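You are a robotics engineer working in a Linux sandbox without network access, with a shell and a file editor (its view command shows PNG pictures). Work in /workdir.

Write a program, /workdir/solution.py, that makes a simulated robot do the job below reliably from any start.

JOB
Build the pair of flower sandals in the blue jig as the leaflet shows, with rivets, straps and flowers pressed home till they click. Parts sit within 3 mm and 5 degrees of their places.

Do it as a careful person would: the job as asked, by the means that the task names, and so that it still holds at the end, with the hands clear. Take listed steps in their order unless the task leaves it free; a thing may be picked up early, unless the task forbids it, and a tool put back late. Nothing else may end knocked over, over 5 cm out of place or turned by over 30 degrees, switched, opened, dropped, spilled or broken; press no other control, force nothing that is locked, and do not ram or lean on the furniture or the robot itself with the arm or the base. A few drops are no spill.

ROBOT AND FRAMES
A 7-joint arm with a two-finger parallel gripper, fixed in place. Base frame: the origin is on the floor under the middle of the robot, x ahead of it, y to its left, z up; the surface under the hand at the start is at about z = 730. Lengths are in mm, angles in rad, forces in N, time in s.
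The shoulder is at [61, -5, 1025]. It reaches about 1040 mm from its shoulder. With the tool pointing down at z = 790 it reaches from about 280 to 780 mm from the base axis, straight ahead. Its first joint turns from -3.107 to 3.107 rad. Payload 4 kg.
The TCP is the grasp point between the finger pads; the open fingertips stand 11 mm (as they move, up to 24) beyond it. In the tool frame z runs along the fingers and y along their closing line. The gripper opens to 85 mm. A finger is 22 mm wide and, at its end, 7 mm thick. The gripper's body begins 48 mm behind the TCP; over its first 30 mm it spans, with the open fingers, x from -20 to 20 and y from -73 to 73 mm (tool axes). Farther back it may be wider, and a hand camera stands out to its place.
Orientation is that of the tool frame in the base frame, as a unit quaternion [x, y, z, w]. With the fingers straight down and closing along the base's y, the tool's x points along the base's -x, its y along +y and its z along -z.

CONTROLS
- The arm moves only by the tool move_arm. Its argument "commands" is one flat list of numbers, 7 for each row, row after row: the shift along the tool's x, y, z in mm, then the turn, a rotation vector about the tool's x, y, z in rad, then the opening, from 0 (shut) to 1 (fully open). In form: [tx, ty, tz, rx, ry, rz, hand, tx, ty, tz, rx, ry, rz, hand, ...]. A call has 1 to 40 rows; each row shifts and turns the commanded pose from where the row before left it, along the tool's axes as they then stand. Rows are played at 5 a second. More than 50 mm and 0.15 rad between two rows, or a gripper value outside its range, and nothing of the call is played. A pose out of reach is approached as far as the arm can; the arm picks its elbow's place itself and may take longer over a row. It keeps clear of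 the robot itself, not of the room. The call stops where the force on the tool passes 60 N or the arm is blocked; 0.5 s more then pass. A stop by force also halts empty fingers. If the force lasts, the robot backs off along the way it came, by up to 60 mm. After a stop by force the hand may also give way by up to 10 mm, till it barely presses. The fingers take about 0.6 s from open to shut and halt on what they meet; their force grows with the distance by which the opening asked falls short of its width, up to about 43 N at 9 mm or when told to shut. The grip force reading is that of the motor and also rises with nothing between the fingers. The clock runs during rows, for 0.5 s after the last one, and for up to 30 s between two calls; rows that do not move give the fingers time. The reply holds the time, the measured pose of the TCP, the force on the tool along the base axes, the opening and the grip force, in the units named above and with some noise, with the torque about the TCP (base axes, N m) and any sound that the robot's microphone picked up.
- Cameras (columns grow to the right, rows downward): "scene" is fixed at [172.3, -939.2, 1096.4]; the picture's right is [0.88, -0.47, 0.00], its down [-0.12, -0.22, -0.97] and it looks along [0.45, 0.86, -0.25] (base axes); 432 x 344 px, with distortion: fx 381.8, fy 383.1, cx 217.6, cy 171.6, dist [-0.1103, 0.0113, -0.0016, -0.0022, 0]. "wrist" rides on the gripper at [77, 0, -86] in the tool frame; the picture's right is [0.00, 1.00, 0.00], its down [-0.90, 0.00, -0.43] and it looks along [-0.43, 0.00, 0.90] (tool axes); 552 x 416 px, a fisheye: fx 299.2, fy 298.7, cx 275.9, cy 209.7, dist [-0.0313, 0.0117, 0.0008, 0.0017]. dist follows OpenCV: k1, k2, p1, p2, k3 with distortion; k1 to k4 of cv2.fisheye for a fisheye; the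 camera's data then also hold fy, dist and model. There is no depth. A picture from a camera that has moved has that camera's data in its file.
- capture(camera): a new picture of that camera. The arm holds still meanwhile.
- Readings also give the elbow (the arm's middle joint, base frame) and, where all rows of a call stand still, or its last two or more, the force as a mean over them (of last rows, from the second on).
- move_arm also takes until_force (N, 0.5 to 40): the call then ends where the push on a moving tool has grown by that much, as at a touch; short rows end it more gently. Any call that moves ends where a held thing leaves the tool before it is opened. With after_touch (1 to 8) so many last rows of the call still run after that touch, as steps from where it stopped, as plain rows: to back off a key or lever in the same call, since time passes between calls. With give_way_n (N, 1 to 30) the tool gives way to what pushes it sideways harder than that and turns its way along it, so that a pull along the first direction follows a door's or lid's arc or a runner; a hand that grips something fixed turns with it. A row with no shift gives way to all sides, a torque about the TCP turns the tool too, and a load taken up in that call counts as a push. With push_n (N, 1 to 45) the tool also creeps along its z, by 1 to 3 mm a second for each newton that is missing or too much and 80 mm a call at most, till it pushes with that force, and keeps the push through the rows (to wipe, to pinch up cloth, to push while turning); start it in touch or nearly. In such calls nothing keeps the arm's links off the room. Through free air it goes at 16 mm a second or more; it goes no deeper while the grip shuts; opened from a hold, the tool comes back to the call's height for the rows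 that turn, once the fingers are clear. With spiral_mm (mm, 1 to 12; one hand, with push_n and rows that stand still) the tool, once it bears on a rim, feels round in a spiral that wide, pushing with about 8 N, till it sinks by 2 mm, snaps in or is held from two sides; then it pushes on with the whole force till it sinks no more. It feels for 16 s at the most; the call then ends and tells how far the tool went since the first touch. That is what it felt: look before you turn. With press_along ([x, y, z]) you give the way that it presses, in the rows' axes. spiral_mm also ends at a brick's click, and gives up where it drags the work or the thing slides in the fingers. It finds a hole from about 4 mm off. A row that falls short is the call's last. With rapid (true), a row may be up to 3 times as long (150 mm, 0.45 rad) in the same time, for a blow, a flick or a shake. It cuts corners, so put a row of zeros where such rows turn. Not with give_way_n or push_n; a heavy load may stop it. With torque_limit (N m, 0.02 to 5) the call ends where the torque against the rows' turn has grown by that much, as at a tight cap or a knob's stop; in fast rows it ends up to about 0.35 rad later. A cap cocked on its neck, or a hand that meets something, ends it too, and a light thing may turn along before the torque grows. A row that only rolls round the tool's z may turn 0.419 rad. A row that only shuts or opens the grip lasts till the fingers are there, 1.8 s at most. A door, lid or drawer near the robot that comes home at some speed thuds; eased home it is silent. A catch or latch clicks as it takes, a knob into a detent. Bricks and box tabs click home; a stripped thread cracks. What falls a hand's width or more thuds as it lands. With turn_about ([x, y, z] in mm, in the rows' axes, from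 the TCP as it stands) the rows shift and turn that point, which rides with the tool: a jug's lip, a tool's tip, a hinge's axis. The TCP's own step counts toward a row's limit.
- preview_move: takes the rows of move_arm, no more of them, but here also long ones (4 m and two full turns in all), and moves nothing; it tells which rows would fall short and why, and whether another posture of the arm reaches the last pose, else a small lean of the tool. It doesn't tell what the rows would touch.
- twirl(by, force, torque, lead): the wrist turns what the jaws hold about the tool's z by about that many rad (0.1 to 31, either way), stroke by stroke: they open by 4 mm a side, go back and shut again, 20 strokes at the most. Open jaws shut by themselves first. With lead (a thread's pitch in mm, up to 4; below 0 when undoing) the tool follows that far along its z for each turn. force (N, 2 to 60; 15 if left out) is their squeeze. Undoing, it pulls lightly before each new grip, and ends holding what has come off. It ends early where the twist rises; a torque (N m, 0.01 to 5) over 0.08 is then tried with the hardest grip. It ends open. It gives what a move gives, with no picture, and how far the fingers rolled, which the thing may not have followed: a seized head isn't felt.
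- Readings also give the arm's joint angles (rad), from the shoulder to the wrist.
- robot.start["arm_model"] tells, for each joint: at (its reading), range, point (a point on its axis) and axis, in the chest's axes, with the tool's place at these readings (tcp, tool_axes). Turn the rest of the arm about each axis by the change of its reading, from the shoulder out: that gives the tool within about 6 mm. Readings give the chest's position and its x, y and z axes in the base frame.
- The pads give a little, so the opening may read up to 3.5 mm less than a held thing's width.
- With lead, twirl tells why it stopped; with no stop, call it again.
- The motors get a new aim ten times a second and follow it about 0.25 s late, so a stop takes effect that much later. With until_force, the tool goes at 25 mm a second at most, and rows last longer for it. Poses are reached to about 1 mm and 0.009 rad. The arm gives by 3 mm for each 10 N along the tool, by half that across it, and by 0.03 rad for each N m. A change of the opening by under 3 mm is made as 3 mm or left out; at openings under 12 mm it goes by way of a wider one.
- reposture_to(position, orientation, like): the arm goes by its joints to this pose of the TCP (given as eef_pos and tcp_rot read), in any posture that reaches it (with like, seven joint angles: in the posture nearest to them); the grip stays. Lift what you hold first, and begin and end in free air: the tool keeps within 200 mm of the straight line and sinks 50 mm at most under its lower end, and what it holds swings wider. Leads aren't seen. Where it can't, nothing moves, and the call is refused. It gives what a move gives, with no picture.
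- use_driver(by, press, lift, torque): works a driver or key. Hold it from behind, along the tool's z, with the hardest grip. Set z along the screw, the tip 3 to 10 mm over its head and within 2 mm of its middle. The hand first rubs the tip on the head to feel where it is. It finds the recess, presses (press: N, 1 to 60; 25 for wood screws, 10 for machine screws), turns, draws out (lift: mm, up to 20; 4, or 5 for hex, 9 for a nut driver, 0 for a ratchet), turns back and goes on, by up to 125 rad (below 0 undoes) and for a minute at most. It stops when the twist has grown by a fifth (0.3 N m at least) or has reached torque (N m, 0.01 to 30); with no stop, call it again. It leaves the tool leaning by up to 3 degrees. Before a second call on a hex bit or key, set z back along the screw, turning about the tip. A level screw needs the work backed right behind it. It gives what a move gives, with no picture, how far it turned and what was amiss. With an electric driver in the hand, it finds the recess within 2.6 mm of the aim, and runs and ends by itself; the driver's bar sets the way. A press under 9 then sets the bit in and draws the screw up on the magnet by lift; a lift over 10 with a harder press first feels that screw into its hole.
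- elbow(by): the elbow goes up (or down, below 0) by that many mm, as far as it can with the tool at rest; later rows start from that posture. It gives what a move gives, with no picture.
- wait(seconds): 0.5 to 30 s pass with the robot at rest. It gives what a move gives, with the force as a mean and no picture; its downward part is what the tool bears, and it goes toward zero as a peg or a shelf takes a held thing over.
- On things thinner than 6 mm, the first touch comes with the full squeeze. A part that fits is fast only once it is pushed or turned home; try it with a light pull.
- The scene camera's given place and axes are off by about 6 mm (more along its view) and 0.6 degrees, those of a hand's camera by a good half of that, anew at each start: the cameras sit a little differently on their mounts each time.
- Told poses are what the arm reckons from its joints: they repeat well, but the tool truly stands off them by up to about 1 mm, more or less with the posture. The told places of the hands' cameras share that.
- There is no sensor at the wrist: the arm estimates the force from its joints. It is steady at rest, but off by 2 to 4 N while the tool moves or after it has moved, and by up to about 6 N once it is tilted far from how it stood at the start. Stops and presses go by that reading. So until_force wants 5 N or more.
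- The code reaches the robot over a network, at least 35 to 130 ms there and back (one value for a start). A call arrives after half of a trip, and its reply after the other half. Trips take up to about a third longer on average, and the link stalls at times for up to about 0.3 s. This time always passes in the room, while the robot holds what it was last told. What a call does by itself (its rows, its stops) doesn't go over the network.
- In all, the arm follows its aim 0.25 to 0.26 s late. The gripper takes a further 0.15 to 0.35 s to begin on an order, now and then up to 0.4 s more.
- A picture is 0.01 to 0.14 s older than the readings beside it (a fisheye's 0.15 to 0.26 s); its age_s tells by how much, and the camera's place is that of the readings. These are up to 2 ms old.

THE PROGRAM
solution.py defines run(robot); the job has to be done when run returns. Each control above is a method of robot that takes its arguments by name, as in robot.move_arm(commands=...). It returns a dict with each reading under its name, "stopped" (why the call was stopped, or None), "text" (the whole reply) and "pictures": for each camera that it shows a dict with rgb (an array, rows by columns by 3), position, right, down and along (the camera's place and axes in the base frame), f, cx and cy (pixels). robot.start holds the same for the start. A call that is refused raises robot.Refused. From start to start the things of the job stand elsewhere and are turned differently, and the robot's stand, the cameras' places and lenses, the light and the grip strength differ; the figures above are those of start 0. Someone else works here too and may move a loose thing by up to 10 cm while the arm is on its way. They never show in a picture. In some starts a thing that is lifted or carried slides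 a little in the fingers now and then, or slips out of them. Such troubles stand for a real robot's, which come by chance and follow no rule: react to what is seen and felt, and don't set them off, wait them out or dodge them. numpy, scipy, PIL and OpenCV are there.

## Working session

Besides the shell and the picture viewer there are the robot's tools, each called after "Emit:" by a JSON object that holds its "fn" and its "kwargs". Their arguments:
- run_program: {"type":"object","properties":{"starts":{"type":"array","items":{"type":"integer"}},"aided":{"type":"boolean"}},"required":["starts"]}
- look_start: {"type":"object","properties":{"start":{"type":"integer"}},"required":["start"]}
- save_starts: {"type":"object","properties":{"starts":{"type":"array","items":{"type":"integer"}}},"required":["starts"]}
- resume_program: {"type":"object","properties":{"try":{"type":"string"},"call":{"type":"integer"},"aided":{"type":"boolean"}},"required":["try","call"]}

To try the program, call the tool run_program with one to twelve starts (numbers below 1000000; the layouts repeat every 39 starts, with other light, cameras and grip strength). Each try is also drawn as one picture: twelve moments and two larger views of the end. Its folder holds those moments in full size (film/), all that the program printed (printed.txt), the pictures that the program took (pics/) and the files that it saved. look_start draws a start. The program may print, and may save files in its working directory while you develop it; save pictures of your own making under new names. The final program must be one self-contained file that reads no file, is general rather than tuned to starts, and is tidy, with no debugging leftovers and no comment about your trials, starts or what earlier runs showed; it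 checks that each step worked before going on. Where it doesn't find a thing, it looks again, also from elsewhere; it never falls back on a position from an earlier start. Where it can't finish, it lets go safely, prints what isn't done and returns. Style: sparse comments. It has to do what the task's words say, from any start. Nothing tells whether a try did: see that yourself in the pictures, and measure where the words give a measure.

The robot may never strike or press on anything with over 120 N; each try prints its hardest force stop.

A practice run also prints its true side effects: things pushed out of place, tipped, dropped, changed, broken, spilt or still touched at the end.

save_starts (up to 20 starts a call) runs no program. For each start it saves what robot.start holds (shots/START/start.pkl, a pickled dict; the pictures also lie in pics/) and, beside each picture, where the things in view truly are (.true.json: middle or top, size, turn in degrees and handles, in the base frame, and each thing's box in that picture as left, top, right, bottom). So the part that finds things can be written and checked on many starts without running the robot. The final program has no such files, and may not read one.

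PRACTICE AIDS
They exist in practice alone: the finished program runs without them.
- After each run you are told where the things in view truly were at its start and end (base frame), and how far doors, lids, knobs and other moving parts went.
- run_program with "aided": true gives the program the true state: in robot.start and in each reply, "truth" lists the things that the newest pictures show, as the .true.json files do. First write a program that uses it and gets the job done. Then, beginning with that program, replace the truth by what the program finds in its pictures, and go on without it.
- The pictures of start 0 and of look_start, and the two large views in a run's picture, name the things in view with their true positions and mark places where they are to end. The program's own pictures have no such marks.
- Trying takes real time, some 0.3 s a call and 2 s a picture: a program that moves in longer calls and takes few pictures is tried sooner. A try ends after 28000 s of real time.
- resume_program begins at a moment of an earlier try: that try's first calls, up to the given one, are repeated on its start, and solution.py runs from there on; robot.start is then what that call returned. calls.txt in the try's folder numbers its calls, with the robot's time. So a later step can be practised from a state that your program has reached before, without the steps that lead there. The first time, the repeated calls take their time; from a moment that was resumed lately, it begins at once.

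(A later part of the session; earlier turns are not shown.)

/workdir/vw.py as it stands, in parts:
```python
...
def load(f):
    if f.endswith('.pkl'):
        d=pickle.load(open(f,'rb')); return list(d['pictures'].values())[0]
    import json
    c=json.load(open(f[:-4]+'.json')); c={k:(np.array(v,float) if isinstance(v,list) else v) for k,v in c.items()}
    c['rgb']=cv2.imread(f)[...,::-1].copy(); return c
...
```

Emit:
{"fn": "run_program", "kwargs": {"starts": [29,30,31,32,33,34,35,36,37,38], "aided": false}}

```text
start 29: the program ran to its end; ended at 952 s after 745 calls; force stops 0; side effects: none; picture: runs/033_start29/film.png
truly, at the start (base frame, mm): left outsole middle [635.0, 225.0, 755.0], turned -90.0 degrees; left midsole middle [661.0, 329.0, 743.0], turned -79.0 degrees; left footbed middle [645.0, 461.0, 743.0], turned 178.0 degrees; heel cushion middle [420.0, 110.0, 749.0], turned -90.0 degrees; right outsole middle [598.0, -112.0, 755.0], turned -85.0 degrees; right midsole middle [635.0, -215.0, 743.0], turned -90.0 degrees; right footbed middle [633.0, -350.0, 743.0], turned 125.0 degrees; heel cushion middle [420.0, 0.0, 749.0], turned -90.0 degrees; sole rivet middle [464.0, 28.0, 743.0], turned 38.0 degrees; sole rivet middle [477.0, 251.0, 743.0], turned -158.0 degrees; toe strap middle [443.0, 176.0, 748.0], turned 16.0 degrees; flower button middle [420.0, 302.0, 745.0], turned -122.0 degrees; instep strap middle [389.0, 232.0, 747.0], turned 157.0 degrees; heel strap middle [430.0, 453.0, 747.0], turned -169.0 degrees; sole rivet middle [500.0, -36.0, 743.0], turned 66.0 degrees; sole rivet middle [494.0, 195.0, 743.0], turned -161.0 degrees
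truly, at the end (base frame, mm): left outsole middle [622.0, 102.0, 769.0], turned -91.0 degrees; left midsole middle [622.0, 102.0, 765.0], turned -90.0 degrees; left footbed middle [622.0, 103.0, 773.0], turned -91.0 degrees; heel cushion middle [582.0, 103.0, 779.0], turned 112.0 degrees; right outsole middle [622.0, 8.0, 769.0], turned -89.0 degrees; right midsole middle [622.0, 8.0, 765.0], turned -89.0 degrees; right footbed middle [622.0, 7.0, 773.0], turned -89.0 degrees; heel cushion middle [582.0, 7.0, 779.0], turned -60.0 degrees; toe strap middle [650.0, 101.0, 788.0], turned -91.0 degrees; flower button middle [650.0, 101.0, 809.0], turned -151.0 degrees; instep strap middle [616.0, 105.0, 792.0], turned 89.0 degrees; heel strap middle [575.0, 103.0, 789.0], turned -91.0 degrees; sole rivet middle [581.0, 7.0, 785.0], turned 67.0 degrees; sole rivet middle [581.0, 103.0, 785.0], turned 167.0 degrees; toe strap middle [650.0, 9.0, 788.0], turned -89.0 degrees; flower button middle [650.0, 9.0, 809.0], turned -149.0 degrees

start 30: the program ran to its end; ended at 1256 s after 1013 calls; force stops 0; side effects: none; picture: runs/033_start30/film.png
truly, at the start (base frame, mm): left outsole middle [735.0, 275.0, 755.0], turned -90.0 degrees; left midsole middle [735.0, 375.0, 743.0], turned -90.0 degrees; left footbed middle [642.0, 577.0, 740.0], turned 176.0 degrees; heel cushion middle [520.0, 160.0, 749.0], turned -90.0 degrees; right outsole middle [735.0, -65.0, 755.0], turned -90.0 degrees; right midsole middle [751.0, -169.0, 743.0], turned -85.0 degrees; right footbed middle [684.0, -326.0, 743.0], turned -165.0 degrees; heel cushion middle [520.0, 50.0, 749.0], turned -90.0 degrees; sole rivet middle [826.0, -19.0, 743.0],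 turned 97.0 degrees; sole rivet middle [558.0, 83.0, 743.0], turned 68.0 degrees; toe strap middle [600.0, 228.0, 748.0], turned 134.0 degrees; flower button middle [473.0, 126.0, 745.0], turned 57.0 degrees; instep strap middle [462.0, 333.0, 743.0], turned -145.0 degrees; heel strap middle [528.0, 438.0, 747.0], turned -19.0 degrees; sole rivet middle [557.0, -102.0, 743.0], turned -78.0 degrees; sole rivet middle [592.0, 51.0, 743.0], turned 158.0 degrees
truly, at the end (base frame, mm): left outsole middle [722.0, 152.0, 769.0], turned -90.0 degrees; left midsole middle [722.0, 152.0, 765.0], turned -91.0 degrees; left footbed middle [722.0, 152.0, 773.0], turned -91.0 degrees; heel cushion middle [681.0, 152.0, 779.0], turned -2.0 degrees; right outsole middle [722.0, 58.0, 769.0], turned -89.0 degrees; right midsole middle [722.0, 57.0, 765.0], turned -89.0 degrees; right footbed middle [722.0, 57.0, 773.0], turned -89.0 degrees; heel cushion middle [681.0, 57.0, 779.0], turned -28.0 degrees; sole rivet middle [681.0, 57.0, 785.0], turned 159.0 degrees; toe strap middle [750.0, 150.0, 788.0], turned 89.0 degrees; flower button middle [750.0, 150.0, 809.0], turned 90.0 degrees; instep strap middle [716.0, 154.0, 792.0], turned -91.0 degrees; heel strap middle [675.0, 153.0, 789.0], turned -90.0 degrees; sole rivet middle [681.0, 152.0, 785.0], turned 127.0 degrees; toe strap middle [750.0, 59.0, 788.0], turned -89.0 degrees; flower button middle [750.0, 59.0, 809.0], turned -93.0 degrees

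start 31: the program ran to its end; ended at 1127 s after 882 calls; force stops 0; side effects: none; picture: runs/033_start31/film.png
truly, at the start (base frame, mm): left outsole middle [735.0, 325.0, 755.0], turned -90.0 degrees; left midsole middle [764.0, 420.0, 743.0], turned -98.0 degrees; left footbed middle [670.0, 607.0, 742.0], turned 1.0 degrees; heel cushion middle [520.0, 210.0, 749.0], turned -90.0 degrees; right outsole middle [735.0, -15.0, 755.0], turned -90.0 degrees; right midsole middle [735.0, -115.0, 743.0], turned -90.0 degrees; right footbed middle [625.0, -284.0, 743.0], turned 93.0 degrees; heel cushion middle [520.0, 100.0, 749.0], turned -90.0 degrees; sole rivet middle [563.0, 283.0, 743.0], turned 52.0 degrees; sole rivet middle [635.0, 337.0, 743.0], turned -79.0 degrees; toe strap middle [593.0, 337.0, 748.0], turned -102.0 degrees; flower button middle [459.0, 91.0, 741.0], turned 33.0 degrees; instep strap middle [463.0, 251.0, 744.0], turned -30.0 degrees; heel strap middle [606.0, 459.0, 747.0], turned 89.0 degrees; sole rivet middle [601.0, 165.0, 743.0], turned 113.0 degrees; sole rivet middle [613.0, -52.0, 743.0], turned -163.0 degrees
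truly, at the end (base frame, mm): left outsole middle [722.0, 202.0, 769.0], turned -91.0 degrees; left midsole middle [722.0, 202.0, 765.0], turned -91.0 degrees; left footbed middle [722.0, 203.0, 773.0], turned -91.0 degrees; heel cushion middle [682.0, 203.0, 779.0], turned -90.0 degrees; right outsole middle [721.0, 109.0, 769.0], turned -90.0 degrees; right midsole middle [722.0, 109.0, 765.0], turned -90.0 degrees; right footbed middle [722.0, 109.0, 773.0], turned -90.0 degrees; heel cushion middle [681.0, 109.0, 779.0], turned -1.0 degrees; toe strap middle [750.0, 201.0, 788.0], turned -91.0 degrees; flower button middle [750.0, 201.0, 809.0], turned -30.0 degrees; instep strap middle [715.0, 107.0, 792.0], turned -90.0 degrees; heel strap middle [675.0, 204.0, 789.0], turned -91.0 degrees; sole rivet middle [681.0, 203.0, 785.0], turned -14.0 degrees; sole rivet middle [681.0, 109.0, 785.0], turned 166.0 degrees; toe strap middle [749.0, 110.0, 788.0], turned -90.0 degrees; flower button middle [749.0, 110.0, 809.0], turned 151.0 degrees

start 32: the program ran to its end; ended at 978 s after 786 calls; force stops 0; side effects: none; picture: runs/033_start32/film.png
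truly, at the start (base frame, mm): left outsole middle [635.0, 275.0, 755.0], turned -90.0 degrees; left midsole middle [608.0, 374.0, 743.0], turned 92.0 degrees; left footbed middle [667.0, 529.0, 743.0], turned -179.0 degrees; heel cushion middle [420.0, 160.0, 749.0], turned -90.0 degrees; right outsole middle [635.0, -65.0, 755.0], turned -90.0 degrees; right midsole middle [635.0, -165.0, 743.0], turned -90.0 degrees; right footbed middle [646.0, -287.0, 743.0], turned 64.0 degrees; heel cushion middle [420.0, 50.0, 749.0], turned -90.0 degrees; sole rivet middle [461.0, 279.0, 743.0], turned -115.0 degrees; sole rivet middle [509.0, 108.0, 743.0], turned -29.0 degrees; toe strap middle [483.0, 225.0, 748.0], turned -99.0 degrees; flower button middle [393.0, 2.0, 745.0], turned 12.0 degrees; instep strap middle [403.0, 380.0, 747.0], turned -164.0 degrees; heel strap middle [585.0, 554.0, 741.0], turned -128.0 degrees; sole rivet middle [539.0, -46.0, 743.0], turned 103.0 degrees; sole rivet middle [436.0, 218.0, 743.0], turned -118.0 degrees
truly, at the end (base frame, mm): left outsole middle [621.0, 152.0, 769.0], turned -90.0 degrees; left midsole middle [622.0, 151.0, 765.0], turned -91.0 degrees; left footbed middle [622.0, 152.0, 773.0], turned -91.0 degrees; heel cushion middle [581.0, 152.0, 779.0], turned -20.0 degrees; right outsole middle [622.0, 58.0, 769.0], turned -89.0 degrees; right midsole middle [622.0, 57.0, 765.0], turned -89.0 degrees; right footbed middle [622.0, 58.0, 773.0], turned -89.0 degrees; heel cushion middle [582.0, 57.0, 779.0], turned 156.0 degrees; sole rivet middle [581.0, 152.0, 785.0], turned -58.0 degrees; toe strap middle [649.0, 150.0, 788.0], turned 89.0 degrees; flower button middle [649.0, 150.0, 809.0], turned 29.0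 degrees; instep strap middle [615.0, 154.0, 792.0], turned -91.0 degrees; heel strap middle [575.0, 57.0, 789.0], turned -89.0 degrees; sole rivet middle [581.0, 57.0, 785.0], turned 165.0 degrees; toe strap middle [650.0, 60.0, 788.0], turned -89.0 degrees; flower button middle [650.0, 60.0, 809.0], turned 92.0 degrees

start 33: the program ran to its end; ended at 1152 s after 850 calls; force stops 0; side effects: none; picture: runs/033_start33/film.png
truly, at the start (base frame, mm): left outsole middle [685.0, 275.0, 755.0], turned -90.0 degrees; left midsole middle [685.0, 375.0, 743.0], turned -90.0 degrees; left footbed middle [645.0, 511.0, 743.0], turned -24.0 degrees; heel cushion middle [470.0, 160.0, 749.0], turned -90.0 degrees; right outsole middle [685.0, -65.0, 755.0], turned -90.0 degrees; right midsole middle [685.0, -165.0, 743.0], turned -90.0 degrees; right footbed middle [724.0, -294.0, 743.0], turned 73.0 degrees; heel cushion middle [470.0, 50.0, 749.0], turned -90.0 degrees; sole rivet middle [509.0, 245.0, 743.0], turned 175.0 degrees; toe strap middle [584.0, 309.0, 748.0], turned 95.0 degrees; flower button middle [450.0, 300.0, 745.0], turned -40.0 degrees; instep strap middle [516.0, 375.0, 747.0], turned 68.0 degrees; heel strap middle [762.0, 554.0, 741.0], turned -129.0 degrees; sole rivet middle [524.0, 200.0, 743.0], turned -135.0 degrees; sole rivet middle [588.0, -40.0, 743.0], turned 96.0 degrees; toe strap middle [515.0, -48.0, 748.0], turned -111.0 degrees
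truly, at the end (base frame, mm): left outsole middle [671.0, 152.0, 769.0], turned -90.0 degrees; left midsole middle [672.0, 152.0, 765.0], turned -90.0 degrees; left footbed middle [671.0, 152.0, 773.0], turned -90.0 degrees; heel cushion middle [631.0, 153.0, 779.0], turned -151.0 degrees; right outsole middle [671.0, 59.0, 769.0], turned -90.0 degrees; right midsole middle [672.0, 59.0, 765.0], turned -90.0 degrees; right footbed middle [672.0, 59.0, 773.0], turned -90.0 degrees; heel cushion middle [631.0, 59.0, 779.0], turned -120.0 degrees; toe strap middle [699.0, 151.0, 788.0], turned -90.0 degrees; flower button middle [699.0, 151.0, 809.0], turned -30.0 degrees; instep strap middle [665.0, 155.0, 792.0], turned -90.0 degrees; heel strap middle [624.0, 59.0, 789.0], turned -90.0 degrees; sole rivet middle [631.0, 152.0, 785.0], turned -134.0 degrees; sole rivet middle [631.0, 59.0, 785.0], turned 30.0 degrees; toe strap middle [699.0, 60.0, 788.0], turned 90.0 degrees; flower button middle [699.0, 60.0, 809.0], turned -150.0 degrees

start 34: the program ran to its end; ended at 882 s after 739 calls; force stops 0; side effects: none; picture: runs/033_start34/film.png
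truly, at the start (base frame, mm): left outsole middle [585.0, 225.0, 755.0], turned -90.0 degrees; left midsole middle [585.0, 325.0, 743.0], turned -90.0 degrees; left footbed middle [533.0, 459.0, 743.0], turned 129.0 degrees; heel cushion middle [370.0, 110.0, 749.0], turned -90.0 degrees; right outsole middle [585.0, -115.0, 755.0], turned -90.0 degrees; right midsole middle [585.0, -215.0, 743.0], turned -90.0 degrees; right footbed middle [532.0, -398.0, 741.0], turned -100.0 degrees; heel cushion middle [370.0, 0.0, 749.0], turned -90.0 degrees; sole rivet middle [439.0, 78.0, 743.0], turned -36.0 degrees; sole rivet middle [440.0, 139.0, 743.0], turned -166.0 degrees; toe strap middle [388.0, 213.0, 748.0], turned 69.0 degrees; flower button middle [321.0, 48.0, 745.0], turned -83.0 degrees; instep strap middle [360.0, 283.0, 747.0], turned 111.0 degrees; heel strap middle [404.0, 477.0, 747.0], turned -114.0 degrees; sole rivet middle [393.0, 42.0, 743.0], turned -108.0 degrees; sole rivet middle [448.0, 18.0, 743.0], turned 60.0 degrees
truly, at the end (base frame, mm): left outsole middle [571.0, 101.0, 769.0], turned -90.0 degrees; left midsole middle [572.0, 102.0, 765.0], turned -89.0 degrees; left footbed middle [571.0, 101.0, 773.0], turned -90.0 degrees; heel cushion middle [531.0, 102.0, 779.0], turned -61.0 degrees; right outsole middle [572.0, 8.0, 769.0], turned -89.0 degrees; right midsole middle [572.0, 8.0, 765.0], turned -89.0 degrees; right footbed middle [572.0, 8.0, 773.0], turned -89.0 degrees; heel cushion middle [531.0, 7.0, 779.0], turned -81.0 degrees; sole rivet middle [531.0, 101.0, 785.0], turned -65.0 degrees; toe strap middle [599.0, 100.0, 788.0], turned 90.0 degrees; flower button middle [599.0, 100.0, 809.0], turned -89.0 degrees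; instep strap middle [565.0, 104.0, 792.0], turned 89.0 degrees; heel strap middle [524.0, 102.0, 789.0], turned -90.0 degrees; sole rivet middle [531.0, 7.0, 785.0], turned 29.0 degrees; toe strap middle [600.0, 9.0, 788.0], turned -89.0 degrees; flower button middle [600.0, 9.0, 809.0], turned -29.0 degrees

start 35: the program ran to its end; ended at 943 s after 767 calls; force stops 0; side effects: none; picture: runs/033_start35/film.png
truly, at the start (base frame, mm): left outsole middle [685.0, 175.0, 755.0], turned -90.0 degrees; left midsole middle [685.0, 275.0, 743.0], turned -90.0 degrees; left footbed middle [695.0, 431.0, 743.0], turned -80.0 degrees; heel cushion middle [470.0, 60.0, 749.0], turned -90.0 degrees; right outsole middle [685.0, -165.0, 755.0], turned -90.0 degrees; right midsole middle [685.0, -265.0, 743.0], turned -90.0 degrees; right footbed middle [690.0, -381.0, 743.0], turned -79.0 degrees; heel cushion middle [470.0, -50.0, 749.0], turned -90.0 degrees; sole rivet middle [537.0, 60.0, 743.0], turned 113.0 degrees; sole rivet middle [590.0, 202.0, 743.0], turned -51.0 degrees; toe strap middle [575.0, 153.0, 748.0], turned -144.0 degrees; flower button middle [407.0, 230.0, 738.0], turned -128.0 degrees; instep strap middle [535.0, 233.0, 747.0], turned -179.0 degrees; heel strap middle [536.0, 311.0, 747.0], turned -131.0 degrees; sole rivet middle [542.0, -185.0, 743.0], turned 107.0 degrees; sole rivet middle [536.0, -44.0, 743.0], turned 107.0 degrees
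truly, at the end (base frame, mm): left outsole middle [672.0, 52.0, 769.0], turned -91.0 degrees; left midsole middle [672.0, 52.0, 765.0], turned -91.0 degrees; left footbed middle [672.0, 52.0, 773.0], turned -91.0 degrees; heel cushion middle [631.0, 53.0, 779.0], turned -153.0 degrees; right outsole middle [672.0, -42.0, 769.0], turned -90.0 degrees; right midsole middle [672.0, -41.0, 765.0], turned -90.0 degrees; right footbed middle [672.0, -41.0, 773.0], turned -90.0 degrees; heel cushion middle [631.0, -42.0, 779.0], turned 156.0 degrees; sole rivet middle [631.0, 53.0, 785.0], turned 83.0 degrees; toe strap middle [700.0, 51.0, 788.0], turned -91.0 degrees; flower button middle [700.0, -40.0, 809.0], turned -150.0 degrees; instep strap middle [666.0, 55.0, 792.0], turned -90.0 degrees; heel strap middle [625.0, 53.0, 789.0], turned -91.0 degrees; sole rivet middle [631.0, -42.0, 785.0], turned 50.0 degrees; toe strap middle [700.0, -40.0, 788.0], turned 90.0 degrees; flower button middle [700.0, 51.0, 809.0], turned -150.0 degrees

start 36: the program ran to its end; ended at 893 s after 773 calls; force stops 0; side effects: none; picture: runs/033_start36/film.png
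truly, at the start (base frame, mm): left outsole middle [585.0, 325.0, 755.0], turned -90.0 degrees; left midsole middle [585.0, 425.0, 743.0], turned -90.0 degrees; left footbed middle [618.0, 533.0, 743.0], turned 106.0 degrees; heel cushion middle [370.0, 210.0, 749.0], turned -90.0 degrees; right outsole middle [560.0, -11.0, 755.0], turned 91.0 degrees; right midsole middle [585.0, -115.0, 743.0], turned -90.0 degrees; right footbed middle [612.0, -246.0, 743.0], turned 179.0 degrees; heel cushion middle [370.0, 100.0, 749.0], turned -90.0 degrees; sole rivet middle [376.0, 46.0, 743.0], turned -71.0 degrees; sole rivet middle [413.0, 85.0, 743.0], turned 14.0 degrees; toe strap middle [490.0, 339.0, 748.0], turned 88.0 degrees; flower button middle [475.0, 419.0, 745.0], turned 153.0 degrees; instep strap middle [322.0, 322.0, 747.0], turned -26.0 degrees; heel strap middle [434.0, 611.0, 741.0], turned -145.0 degrees; sole rivet middle [682.0, 243.0, 743.0], turned -129.0 degrees; sole rivet middle [391.0, 140.0, 743.0], turned 97.0 degrees
truly, at the end (base frame, mm): left outsole middle [571.0, 202.0, 769.0], turned -90.0 degrees; left midsole middle [570.0, 202.0, 765.0], turned -90.0 degrees; left footbed middle [570.0, 202.0, 773.0], turned -90.0 degrees; heel cushion middle [530.0, 202.0, 779.0], turned -151.0 degrees; right outsole middle [571.0, 109.0, 769.0], turned -90.0 degrees; right midsole middle [571.0, 109.0, 765.0], turned -90.0 degrees; right footbed middle [571.0, 109.0, 773.0], turned -90.0 degrees; heel cushion middle [531.0, 109.0, 779.0], turned -111.0 degrees; sole rivet middle [605.0, 109.0, 781.0], turned -100.0 degrees; sole rivet middle [531.0, 108.0, 785.0], turned 105.0 degrees; toe strap middle [490.0, 339.0, 748.0], turned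 88.0 degrees; flower button middle [475.0, 419.0, 745.0], turned 153.0 degrees; instep strap middle [738.0, 141.0, 738.0], turned -74.0 degrees; heel strap middle [523.0, 203.0, 789.0], turned -90.0 degrees; sole rivet middle [604.0, 203.0, 781.0], turned 52.0 degrees; sole rivet middle [530.0, 202.0, 785.0], turned 96.0 degrees
Stopped: the left instep strap could not be fitted. Not done: left instep strap, right instep strap, left toe strap, right toe strap, left flower, right flower.

start 37: the program ran to its end; ended at 886 s after 694 calls; force stops 0; side effects: none; picture: runs/033_start37/film.png
truly, at the start (base frame, mm): left outsole middle [585.0, 375.0, 755.0], turned -90.0 degrees; left midsole middle [533.0, 479.0, 743.0], turned 75.0 degrees; left footbed middle [601.0, 583.0, 743.0], turned 76.0 degrees; heel cushion middle [370.0, 260.0, 749.0], turned -90.0 degrees; right outsole middle [585.0, 35.0, 755.0], turned -90.0 degrees; right midsole middle [585.0, -65.0, 743.0], turned -90.0 degrees; right footbed middle [399.0, -244.0, 742.0], turned 20.0 degrees; heel cushion middle [370.0, 150.0, 749.0], turned -90.0 degrees; sole rivet middle [440.0, 372.0, 743.0], turned 150.0 degrees; sole rivet middle [493.0, 371.0, 743.0], turned -104.0 degrees; toe strap middle [450.0, 171.0, 748.0], turned 48.0 degrees; flower button middle [393.0, 484.0, 745.0], turned -167.0 degrees; instep strap middle [331.0, 461.0, 747.0], turned -154.0 degrees; heel strap middle [480.0, 675.0, 738.0], turned -34.0 degrees; sole rivet middle [418.0, 94.0, 743.0], turned 121.0 degrees; sole rivet middle [495.0, 36.0, 743.0], turned -150.0 degrees
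truly, at the end (base frame, mm): left outsole middle [571.0, 251.0, 769.0], turned -90.0 degrees; left midsole middle [571.0, 251.0, 765.0], turned -89.0 degrees; left footbed middle [572.0, 251.0, 773.0], turned -90.0 degrees; heel cushion middle [531.0, 251.0, 779.0], turned -121.0 degrees; right outsole middle [571.0, 158.0, 769.0], turned -90.0 degrees; right midsole middle [572.0, 158.0, 765.0], turned -90.0 degrees; right footbed middle [572.0, 157.0, 773.0], turned -90.0 degrees; heel cushion middle [531.0, 157.0, 779.0], turned 0.0 degrees; sole rivet middle [531.0, 251.0, 785.0], turned -134.0 degrees; toe strap middle [600.0, 250.0, 788.0], turned -90.0 degrees; flower button middle [599.0, 159.0, 809.0], turned 29.0 degrees; instep strap middle [566.0, 253.0, 792.0], turned -90.0 degrees; heel strap middle [525.0, 251.0, 789.0], turned -90.0 degrees; sole rivet middle [531.0, 157.0, 785.0], turned -151.0 degrees; toe strap middle [599.0, 159.0, 788.0], turned -90.0 degrees; flower button middle [600.0, 250.0, 809.0], turned 90.0 degrees

start 38: the program ran to its end; ended at 894 s after 720 calls; force stops 0; side effects: none; picture: runs/033_start38/film.png
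truly, at the start (base frame, mm): left outsole middle [735.0, 275.0, 755.0], turned -90.0 degrees; left midsole middle [735.0, 375.0, 743.0], turned -90.0 degrees; left footbed middle [788.0, 536.0, 743.0], turned 162.0 degrees; heel cushion middle [520.0, 160.0, 749.0], turned -90.0 degrees; right outsole middle [735.0, -65.0, 755.0], turned -90.0 degrees; right midsole middle [735.0, -165.0, 743.0], turned -90.0 degrees; right footbed middle [660.0, -254.0, 743.0], turned -94.0 degrees; heel cushion middle [520.0, 50.0, 749.0], turned -90.0 degrees; sole rivet middle [527.0, 313.0, 743.0], turned -166.0 degrees; sole rivet middle [566.0, 266.0, 743.0], turned 133.0 degrees; toe strap middle [605.0, 275.0, 758.0], turned -90.0 degrees; flower button middle [485.0, 371.0, 745.0], turned -99.0 degrees; instep strap middle [473.0, 275.0, 747.0], turned -76.0 degrees; heel strap middle [515.0, 490.0, 747.0], turned -112.0 degrees; sole rivet middle [591.0, 150.0, 743.0], turned -10.0 degrees; sole rivet middle [560.0, 6.0, 743.0], turned 70.0 degrees
truly, at the end (base frame, mm): left outsole middle [721.0, 151.0, 769.0], turned -90.0 degrees; left midsole middle [722.0, 151.0, 765.0], turned -90.0 degrees; left footbed middle [722.0, 151.0, 773.0], turned -90.0 degrees; heel cushion middle [681.0, 151.0, 779.0], turned -156.0 degrees; right outsole middle [722.0, 58.0, 769.0], turned -89.0 degrees; right midsole middle [722.0, 57.0, 765.0], turned -89.0 degrees; right footbed middle [722.0, 57.0, 773.0], turned -89.0 degrees; heel cushion middle [681.0, 57.0, 779.0], turned -61.0 degrees; toe strap middle [750.0, 59.0, 788.0], turned -89.0 degrees; flower button middle [750.0, 59.0, 809.0], turned 92.0 degrees; instep strap middle [715.0, 153.0, 792.0], turned -90.0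 degrees; heel strap middle [675.0, 151.0, 789.0], turned -91.0 degrees; sole rivet middle [681.0, 151.0, 785.0], turned 49.0 degrees; sole rivet middle [681.0, 57.0, 785.0], turned -51.0 degrees; toe strap middle [749.0, 149.0, 788.0], turned -90.0 degrees; flower button middle [749.0, 149.0, 809.0], turned 150.0 degrees
```

```bash
cd /workdir; ls runs/033_start36 runs/033_start36/film; ls runs/033_start36/pics | wc -l; ls runs/033_start36/pics | tail -4; cat runs/033_start*/printed.txt; tail -5 runs/033_start36/calls.txt | cut -c1-250; cat dbg.py; cat mkres.py; cat sv.py
```

```text
runs/033_start36:
calls.txt
film
film.png
pics
printed.txt
solution.py

runs/033_start36/film:
00_0s.png
01_26s.png
02_68s.png
03_110s.png
04_162s.png
05_207s.png
06_295s.png
07_369s.png
08_514s.png
09_637s.png
10_825s.png
11_893s.png
164
520_wrist.json
520_wrist.png
523_wrist.json
523_wrist.png
Stopped: the left instep strap could not be fitted. Not done: left instep strap, right instep strap, left toe strap, right toe strap, left flower, right flower.
699 876.1 s move_arm
700 876.9 s move_arm
701 877.7 s move_arm
702 891.1 s reposture_to
703 892.5 s move_arm
import pickle as _pk, time as _time, os as _os
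np.set_printoptions(precision=1, suppress=True, linewidth=200)
_LOG = []; _T0 = _time.time(); _S = {'arm': None, 'pic': 0, 'calls': 0}
def note(*a):
    arm = _S['arm']; t = arm.reading.get('time', 0) if arm else 0
    with open('log.txt', 'a') as f: print('%4.0f c%d' % (t, _S['calls']), *a, file=f)
def ps(T): return '%s y%.1f t%.1f' % (T[:3, 3], heading(T[:3, 0]), tilt(T))
def hs(T): return '%s yaw %.0f pitch %.0f' % (T[:3, 3], heading(T[:3, 0]), np.degrees(np.arcsin(T[2, 0])))
def ds(A, B):
    d = gap(A, B); return '%s %s' % (d[:3], np.degrees(d[3:]))
class _Robot:
    def __init__(s, r): s._r = r
    def __getattr__(s, n):
        v = getattr(s._r, n)
        if n in ('start', 'Refused') or not callable(v): return v
        def call(**k):
            out = v(**k); _S['calls'] += 1
            if 'force' in out and out['force'][2] > _S.get('most', [0, 0, 99])[2]: _S['most'] = np.array(out['force'])
            if n == 'capture': _S['truth'] = out.get('truth')
            with open('moves.txt', 'a') as f:
                if 'eef_pos' in out:
                    T = pose(out['eef_pos'], Rotation.from_quat(out['tcp_rot']).as_matrix())
                    print(_S['calls'], '%.1f' % out['time'], n, len(k.get('commands', ())) // 7, {a: b for a, b in k.items() if a != 'commands'} or '', hs(T), 'F', np.array(out['force']), 'w', out['gripper_width'], out['gripper_force'], 'q', np.array2string(np.array(out['joint angles']), precision=2), out['stopped'] or '', file=f)
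            extra = [l for l in out['text'].split('\n') if l.split(':')[0] not in ('time', 'eef_pos', 'tcp_rot', 'force', 'moment', 'gripper_width', 'gripper_force', 'joint angles', 'elbow', 'chest position', 'chest axes', 'mean force', 'taken', 'truth') and not l.startswith('joints allow') and 'as much as was asked' not in l and l.strip()]
            if extra or n not in ('move_arm', 'capture'): note('      !', n, [e[:170] for e in extra])
            return out
        return call
def _wrap(cls, name, after=None, before=None):
    f = getattr(cls, name) if cls else globals()[name]
    def g(*a, **k):
        b = before(*a, **k) if before else None
        r = f(*a, **k)
        if after: after(r, b, *a, **k)
        return r
    if cls: setattr(cls, name, g)
    else: globals()[name] = g
def _looked(v, b, arm):
    _S['pic'] += 1; v.n = _S['pic']
    cv2.imwrite('v%03d.jpg' % v.n, np.clip(v.rgb[..., ::-1], 0, 255).astype(np.uint8), [1, 96])
    _pk.dump(('truth', v.n, _S.get('truth')), open('events.pkl', 'ab'))
    _pk.dump(('view', v.n, v.tool, v.opening, v.focal, v.centre, v.dist, arm.lens.mount, arm.lens.error), open('events.pkl', 'ab'))
def _truth(key, T):
    """true minus believed, for the nearest thing of that name"""
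    name = {'rivet': 'sole rivet', 'cushion': 'heel cushion', 'flower': 'flower button'}.get(key[0]) or {1: 'left ', -1: 'right ', 0: ''}[key[1]] + key[0]
    c = apply(T, MESHES[key].centre); near = [t for t in _S.get('truth') or [] if t['name'] == name and np.linalg.norm(t['centre'] - c) < 40]
    if not near: return ''
    t = min(near, key=lambda t: np.linalg.norm(t['centre'] - c)); n = KINDS[key[0]].turns
    return 'TRUE %s yaw %.0f tilt %d/%.0f' % (t['centre'] - c, (((t['yaw'] + 90 - heading(T[:3, 0])) * n + 180) % 360 - 180) / max(n, 1), t['tilt'], tilt(T))
def ev(tag, key, T, views, score): _pk.dump(('fit', tag, key, T, [v.n for v in views], score), open('events.pkl', 'ab'))
def state(job): _pk.dump(('state', _S['calls'], job.table.origin, job.table.jig, [(p.key, p.pose) for p in job.table.loose], [(p.key, p.pose) for p in job.table.fitted], {k: job.table.fitted.index(p) for k, p in job.built.items() if p in job.table.fitted}, job.arm.lens.mount, job.arm.lens.error), open('events.pkl', 'ab'))
_wrap(Arm, 'look', _looked)
_wrap(Job, 'find_work', lambda r, b, j: note('jig', ps(j.table.jig), 'lens', j.arm.lens.error[:3, 3]))
_wrap(Job, 'feel_jig', lambda r, b, j: note('felt', r))
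_wrap(Job, 'refind_jig', lambda r, b, j: note('REFIND jig', ps(j.table.jig)))
def _stock(r, b, table, views, low, high, wanted=None):
    note('stock v%d' % views[0].n, wanted[0] if len(wanted) == 1 else 'ALL', 'gone', [(p.key, p.centre.round()) for p in b if p not in table.loose], 'new', ['%s %s t%.0f %.2f' % (p.key, p.centre.round(), tilt(p.pose), p.score) for p in table.loose if p not in b], 'missing', [k for k in MESHES if table.missing(k)])
    for p in table.loose:
        if p not in b: ev('stock', p.key, p.pose, best_views(views, p.centre), p.score)
_wrap(None, 'take_stock', _stock, lambda table, *a, **k: list(table.loose))
def _refit(r, b, table, part, views):
    note('  refit v%d' % views[-1].n, part.key, ('%.2f %s moved %s' % (r.score, ps(r.pose), ds(part.pose, r.pose))) if r else 'NOT SEEN', _truth(part.key, (r or part).pose)); ev('refit', part.key, (r or part).pose, views, r.score if r else 0)
_wrap(None, 'refit', _refit)
_wrap(Job, 'do', None, lambda j, s: (note('== STEP', s, 'q', j.arm.joints, 'wall %.0f' % (_time.time() - _T0)), state(j)))
_wrap(Job, 'pick', lambda r, b, *a: r or note('  REPLAN'), lambda j, p, m, pl: note(' pick', p.key, 'final' if m.final else 'rough' if m.rough else 'stage', hs(p.pose @ m.grasp), 'w%.0f g%.0f' % (m.width, m.gap), '->', hs(m.target @ m.grasp)))
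_wrap(Job, 'drag', None, lambda j, p, t, o, w: note(' DRAG', p.key, hs(t), w, 'open %.0f' % o))
_wrap(Job, 'put_back', None, lambda j: note(' PUT BACK'))
_wrap(Pilot, 'take', lambda r, b, a, p, m: note('  grip %.1f of %.1f f%.0f' % (a.opening, m.width, a.reading['gripper_force']), 'off', ds(inv(m.grasp), a.held.pose)))
_wrap(Pilot, 'lower', lambda r, b, a, T, step=5, force=6: note('  lower f%d left %.1f %s F%s xy%s w%.1f' % (force, r, 'STOP' if a.reading['stopped'] else '', a.force, (a.tool - T)[:2, 3], a.opening)))
_wrap(Arm, 'settle', lambda r, b, a, T, *k: note('  settle', ds(T, a.tool)))
_wrap(None, 'likeliest', lambda r, b, stops, sunk: stops and note('  PECK', np.array(stops[-1]), 'sunk %.1f' % sunk, '->', r))
_Fit = Fit; _FITS = []
class Fit(_Fit):
    def __init__(s, mesh, T, views, *a, **k):
        super().__init__(mesh, T, views, *a, **k); s.mesh, s.start = mesh, T; _FITS.append(s); del _FITS[:-12]
def _held(r, b, j, v):
    p = j.arm.held; note('  held v%d' % v.n, r, ' '.join('%.2f' % f.score for f in _FITS), ds(b, p.pose), _truth(p.key, v.tool @ p.pose)); ev('held', p.key, v.tool @ p.pose, [v], max(f.score for f in _FITS)); ev('prior', p.key, b, [], v.n)
_wrap(Job, 'measure_held', _held, lambda j, v: (_FITS.clear(), j.arm.held.pose)[1])
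def _work(r, b, j, v, s):
    note('  work v%d' % v.n, *['%.2f/%.2f %s' % (f.score, f.share, ds(f.start, f.pose)) for f in _FITS]); ev('jig', None, _FITS[0].pose, [v], _FITS[0].score)
    if len(_FITS) > 1: ev('below', j.built[s.below, s.side].key, _FITS[1].pose, [v], _FITS[1].score)
    _S['v'] = v
_wrap(Job, 'measure_work', _work, lambda *a: _FITS.clear())
def _insp(r, b, j, s, p):
    f = max(_FITS[-2:] if p.key[1] else _FITS[-1:], key=lambda f: f.score)
    note('  seated', r, '%.2f/%.2f' % (f.score, f.share), np.array(p.misfit(j.seat(s))), _truth(p.key, p.pose)); ev('seated', p.key, f.pose, [_S['v']], f.score)
_wrap(Job, 'inspect', _insp)
_wrap(Job, 'press', lambda r, b, j, p, seat, f: note('  press', f, 'met', r, 'snaps', j.arm.snaps))
_wrap(Pilot, 'push', lambda r, b, a, f, idle, floor: note('  pushed', _S['most'], 'height %.1f' % (a.tool[2, 3] - floor - 7), 'then', a.force - idle, 'snaps', a.snaps, 'w', a.opening, a.squeeze), lambda *a: _S.update(most=np.zeros(3)))
_N = {'trouble': []}
def _tr(s, what, place, part=None): note(' TROUBLE', what, np.array(place).round()); _N['trouble'].append(what.replace('the ', ''))
_wrap(Trouble, '__init__', None, _tr)
_run = run
def run(robot):
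    r = _Robot(robot); init = Job.__init__
    def mine(j, robot): init(j, robot); _S['arm'] = j.arm; _S['job'] = j
    Job.__init__ = mine
    try: (globals().get('custom') or _run)(r)
    except Exception:
        import traceback; note(traceback.format_exc()); print(traceback.format_exc()[-400:])
    j = _S['job']
    try: state(j); j.arm.asked = 85; j.arm.view(j.table.jig[:3, 3] + (0, 0, 20), 200, 0, 25)
    except Exception: pass
    print('fitted', len(j.table.fitted), 't %.0f wall %.0f' % (j.arm.reading['time'], _time.time() - _T0), _N['trouble'])
_li = Lens.__init__
def _lens(s, start):
    if 'wrist' in (start.get('pictures') or {}): return _li(s, start)
    s.mount, s.error = np.eye(4), np.eye(4)
Lens.__init__ = _lens
_tries = [0]
def _limit(j, step, hunt):
    _tries[0] += 1
    if _tries[0] > _N.get('most', 99) + 1.5 * len(j.table.fitted) or len(step.shunned) > _N.get('each', 99): raise GiveUp('dev limit')
_wrap(Job, 'try_step', None, _limit)
# python3 mkres.py run call  -> res.py: restore(job) gives the state logged at or before that call
import sys,pickle,base64,glob
f=open(f'/workdir/runs/{sys.argv[1]}/events.pkl','rb'); E=[]
try:
    while 1: E.append(pickle.load(f))
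except EOFError: pass
S=[e for e in E if e[0]=='state' and e[1]<=int(sys.argv[2])][-1]
import numpy as np
def plain(x):
    if isinstance(x,np.ndarray): return x.tolist()
    if isinstance(x,(list,tuple)): return type(x)(plain(y) for y in x)
    if isinstance(x,dict): return {k:plain(v) for k,v in x.items()}
    return x
print('state at call',S[1],'fitted',len(S[5]))
open('/workdir/res.py','w').write(f'_ST = {plain(S)!r}\n'+'''
def restore(robot):
    job = Job(robot); _, _, origin, jig, loose, fitted, built, mount, error = _ST
    job.arm.lens.mount, job.arm.lens.error = np.array(mount), np.array(error)
    job.set_table(shift(*origin)); job.table.jig = np.array(jig)
    job.table.loose = [Part(k, np.array(T), 0.8) for k, T in loose]; job.table.fitted = [Part(k, np.array(T)) for k, T in fitted]
    job.built = {k: job.table.fitted[i] for k, i in built.items()}
    return job
def go_on(robot, count=99):
    job = restore(robot); steps = leaflet()[len(job.table.fitted):][:count]
    try:
        while steps:
            job.do(steps[0]); steps.pop(0)
    except (GiveUp, Trouble) as why: print('Stopped', why)
    job.stand_clear()
''')
# python3 sv.py size ncols run:n[,n..][:half] ...   overlays of the logged fits
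from dev import *
ims=[]; size=int(sys.argv[1])
COL={'held':(255,0,0),'jig':(0,255,0),'below':(0,0,255),'seated':(255,0,255),'refit':(255,0,0),'stock':(255,0,0)}
for a in sys.argv[3:]:
    run,ns,*half=a.split(':'); run=run.replace('_','_start')+'/'; run=run[:-1]; E=pickle_events=None
    d=glob.glob(f'/workdir/runs/{run}')[0]; E=[]; f=open(d+'/events.pkl','rb')
    try:
        while 1: E.append(pickle.load(f))
    except EOFError: pass
    for n in map(int,ns.split(',')):
        v=ev_view(run,n,None,E); F=[e for e in E if e[0]=='fit' and n in e[4]]; F=[e for e in F if e[1] not in ('jig','below')]+[e for e in F if e[1] in ('jig','below')]
        pts=[(outline(v,MESHES[e[2]] if e[2] else JIG,e[3])[::1+(e[1] in ('jig','below'))],COL[e[1]]) for e in F if not os.environ.get('BARE')]
        if F: m=MESHES[F[0][2]] if F[0][2] else JIG; ctr=apply(F[0][3],m.centre); h=m.radius*1.15+10
        else: ctr=apply(v.camera,(0,0,200)); h=130
        ims.append(crop(v,ctr,float(half[0]) if half else h,size,pts,f'{run[4:]} v{n} '+(f'{F[0][1]} {F[0][5]:.2f}' if F else '')))
grid(ims,int(sys.argv[2]),'/tmp/m.png')
```

View /workdir/runs/033_start36/film.png

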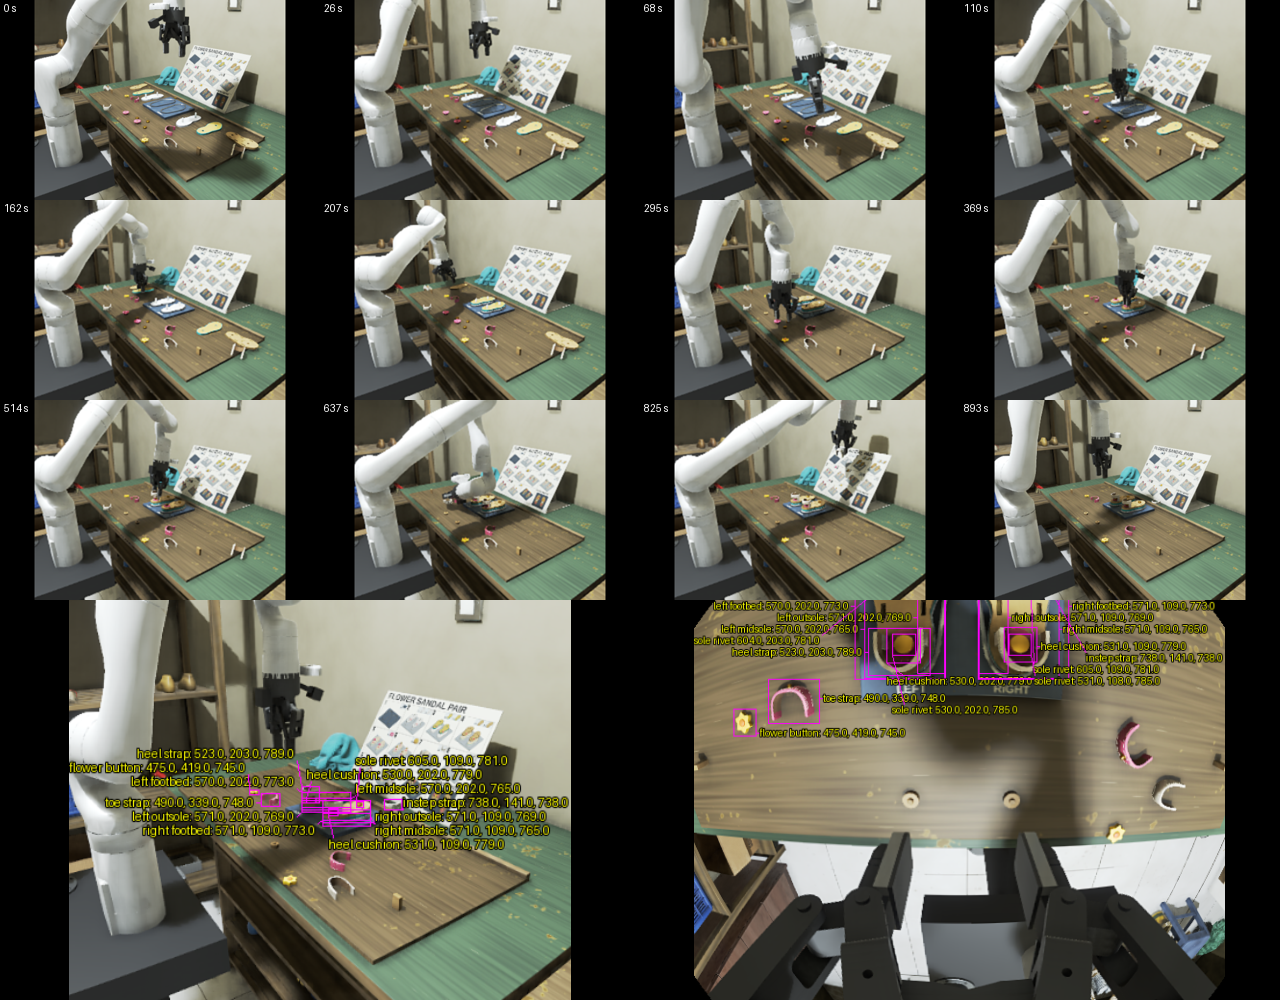

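```bash
cd /workdir && awk '$1>=440' runs/033_start36/calls.txt | awk '{printf "%s:%s:%s ", $1,$2,substr($4,1,3)}' | fold -w 220; echo; ls runs/033_start36/pics/*.png | tail -16 | xargs -n1 basename | tr '\n' ' '
python3 - <<'E'
import cv2,glob,numpy as np,json
fs=sorted(glob.glob('runs/033_start36/pics/*_wrist.png'))[-9:]
ims=[]
for f in fs:
    im=cv2.imread(f); j=json.load(open(f[:-3]+'json'))
    cv2.putText(im,f[-13:-10]+' '+str(np.round(j['position'])),(5,20),0,0.6,(0,255,255),2); ims.append(im)
cv2.imwrite('/tmp/m.png',np.vstack([np.hstack(ims[k:k+3]) for k in (0,3,6)]))
E
```

```text
440:575.6:mov 441:576.6:mov 442:577.6:mov 443:578.6:mov 444:579.6:mov 445:581.2:mov 446:582.6:mov 447:589.8:mov 448:590.6:mov 449:590.7:cap 450:591.9:mov 451:592.7:mov 452:592.8:cap 453:594.0:mov 454:595.8:mov 455:597.1:
mov 456:598.9:mov 457:601.6:mov 458:602.9:mov 459:604.1:mov 460:605.8:mov 461:610.3:mov 462:611.1:mov 463:611.2:cap 464:613.7:mov 465:614.5:mov 466:614.6:cap 467:617.1:mov 468:617.9:mov 469:617.9:cap 470:626.9:mov 471:62
7.9:mov 472:629.5:mov 473:635.1:rep 474:636.8:mov 475:637.5:mov 476:637.6:cap 477:638.7:mov 478:639.4:mov 479:639.5:cap 480:640.4:mov 481:642.2:mov 482:643.2:mov 483:644.2:mov 484:650.2:mov 485:653.5:mov 486:654.3:mov 48
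7:655.7:mov 488:656.5:mov 489:657.6:mov 490:658.9:mov 491:660.0:mov 492:660.8:mov 493:662.1:mov 494:662.9:mov 495:664.2:mov 496:665.1:mov 497:666.0:mov 498:666.8:mov 499:667.9:mov 500:668.7:mov 501:670.0:mov 502:671.0:mo
v 503:671.8:mov 504:672.6:mov 505:673.7:mov 506:674.5:mov 507:675.6:mov 508:676.6:mov 509:677.5:mov 510:678.3:mov 511:682.4:mov 512:683.2:mov 513:685.5:mov 514:687.5:mov 515:688.7:mov 516:689.5:mov 517:693.6:mov 518:694.
4:mov 519:695.6:mov 520:696.5:mov 521:697.4:mov 522:698.2:mov 523:699.3:mov 524:700.1:mov 525:701.2:mov 526:702.2:mov 527:703.1:mov 528:703.9:mov 529:705.0:mov 530:705.8:mov 531:706.9:mov 532:707.9:mov 533:708.8:mov 534:
709.5:mov 535:710.7:mov 536:711.5:mov 537:712.6:mov 538:713.5:mov 539:714.4:mov 540:715.2:mov 541:716.3:mov 542:717.1:mov 543:718.2:mov 544:719.2:mov 545:720.1:mov 546:720.9:mov 547:722.0:mov 548:722.8:mov 549:723.9:mov 
550:724.9:mov 551:725.7:mov 552:726.5:mov 553:727.7:mov 554:728.4:mov 555:729.6:mov 556:730.5:mov 557:731.4:mov 558:732.2:mov 559:733.3:mov 560:734.1:mov 561:735.2:mov 562:736.1:mov 563:737.0:mov 564:737.8:mov 565:738.9:
mov 566:739.7:mov 567:740.8:mov 568:741.8:mov 569:742.6:mov 570:743.4:mov 571:744.5:mov 572:745.3:mov 573:746.4:mov 574:747.4:mov 575:748.3:mov 576:749.0:mov 577:750.2:mov 578:751.0:mov 579:752.1:mov 580:753.0:mov 581:75
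3.9:mov 582:754.7:mov 583:755.8:mov 584:756.6:mov 585:757.7:mov 586:758.6:mov 587:759.5:mov 588:760.3:mov 589:761.4:mov 590:762.2:mov 591:763.3:mov 592:764.2:mov 593:765.1:mov 594:765.9:mov 595:767.0:mov 596:767.8:mov 59
7:768.9:mov 598:769.9:mov 599:770.8:mov 600:771.5:mov 601:772.7:mov 602:773.4:mov 603:774.6:mov 604:775.5:mov 605:776.4:mov 606:777.2:mov 607:778.3:mov 608:779.1:mov 609:780.2:mov 610:781.1:mov 611:782.0:mov 612:782.8:mo
v 613:783.9:mov 614:784.7:mov 615:785.8:mov 616:786.8:mov 617:787.7:mov 618:788.5:mov 619:789.6:mov 620:790.4:mov 621:791.5:mov 622:792.5:mov 623:793.4:mov 624:794.1:mov 625:795.3:mov 626:796.0:mov 627:797.2:mov 628:798.
1:mov 629:799.0:mov 630:799.8:mov 631:800.9:mov 632:801.7:mov 633:802.8:mov 634:803.8:mov 635:804.6:mov 636:805.4:mov 637:806.5:mov 638:807.3:mov 639:808.4:mov 640:809.4:mov 641:810.3:mov 642:811.0:mov 643:812.2:mov 644:
813.0:mov 645:814.1:mov 646:815.0:mov 647:815.9:mov 648:816.7:mov 649:817.8:mov 650:818.6:mov 651:819.7:mov 652:820.7:mov 653:821.6:mov 654:822.3:mov 655:823.5:mov 656:824.2:mov 657:825.4:mov 658:826.3:mov 659:827.2:mov 
660:828.0:mov 661:829.1:mov 662:829.9:mov 663:831.0:mov 664:832.0:mov 665:832.8:mov 666:833.6:mov 667:834.7:mov 668:835.5:mov 669:836.6:mov 670:837.6:mov 671:838.5:mov 672:839.3:mov 673:840.4:mov 674:841.2:mov 675:842.3:
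mov 676:843.2:mov 677:844.1:mov 678:844.9:mov 679:846.0:mov 680:846.8:mov 681:847.9:mov 682:848.9:mov 683:849.8:mov 684:850.5:mov 685:851.7:mov 686:852.5:mov 687:853.6:mov 688:854.5:mov 689:855.3:mov 690:856.1:mov 691:85
7.2:mov 692:858.0:mov 693:859.2:mov 694:867.7:mov 695:870.6:mov 696:871.8:mov 697:873.0:mov 698:874.2:mov 699:876.1:mov 700:876.9:mov 701:877.7:mov 702:891.1:rep 703:892.5:mov 
413_wrist.png 420_wrist.png 423_wrist.png 431_wrist.png 440_wrist.png 456_wrist.png 459_wrist.png 466_wrist.png 475_wrist.png 491_wrist.png 494_wrist.png 506_wrist.png 509_wrist.png 512_wrist.png 520_wrist.png 523_wrist.png 
```

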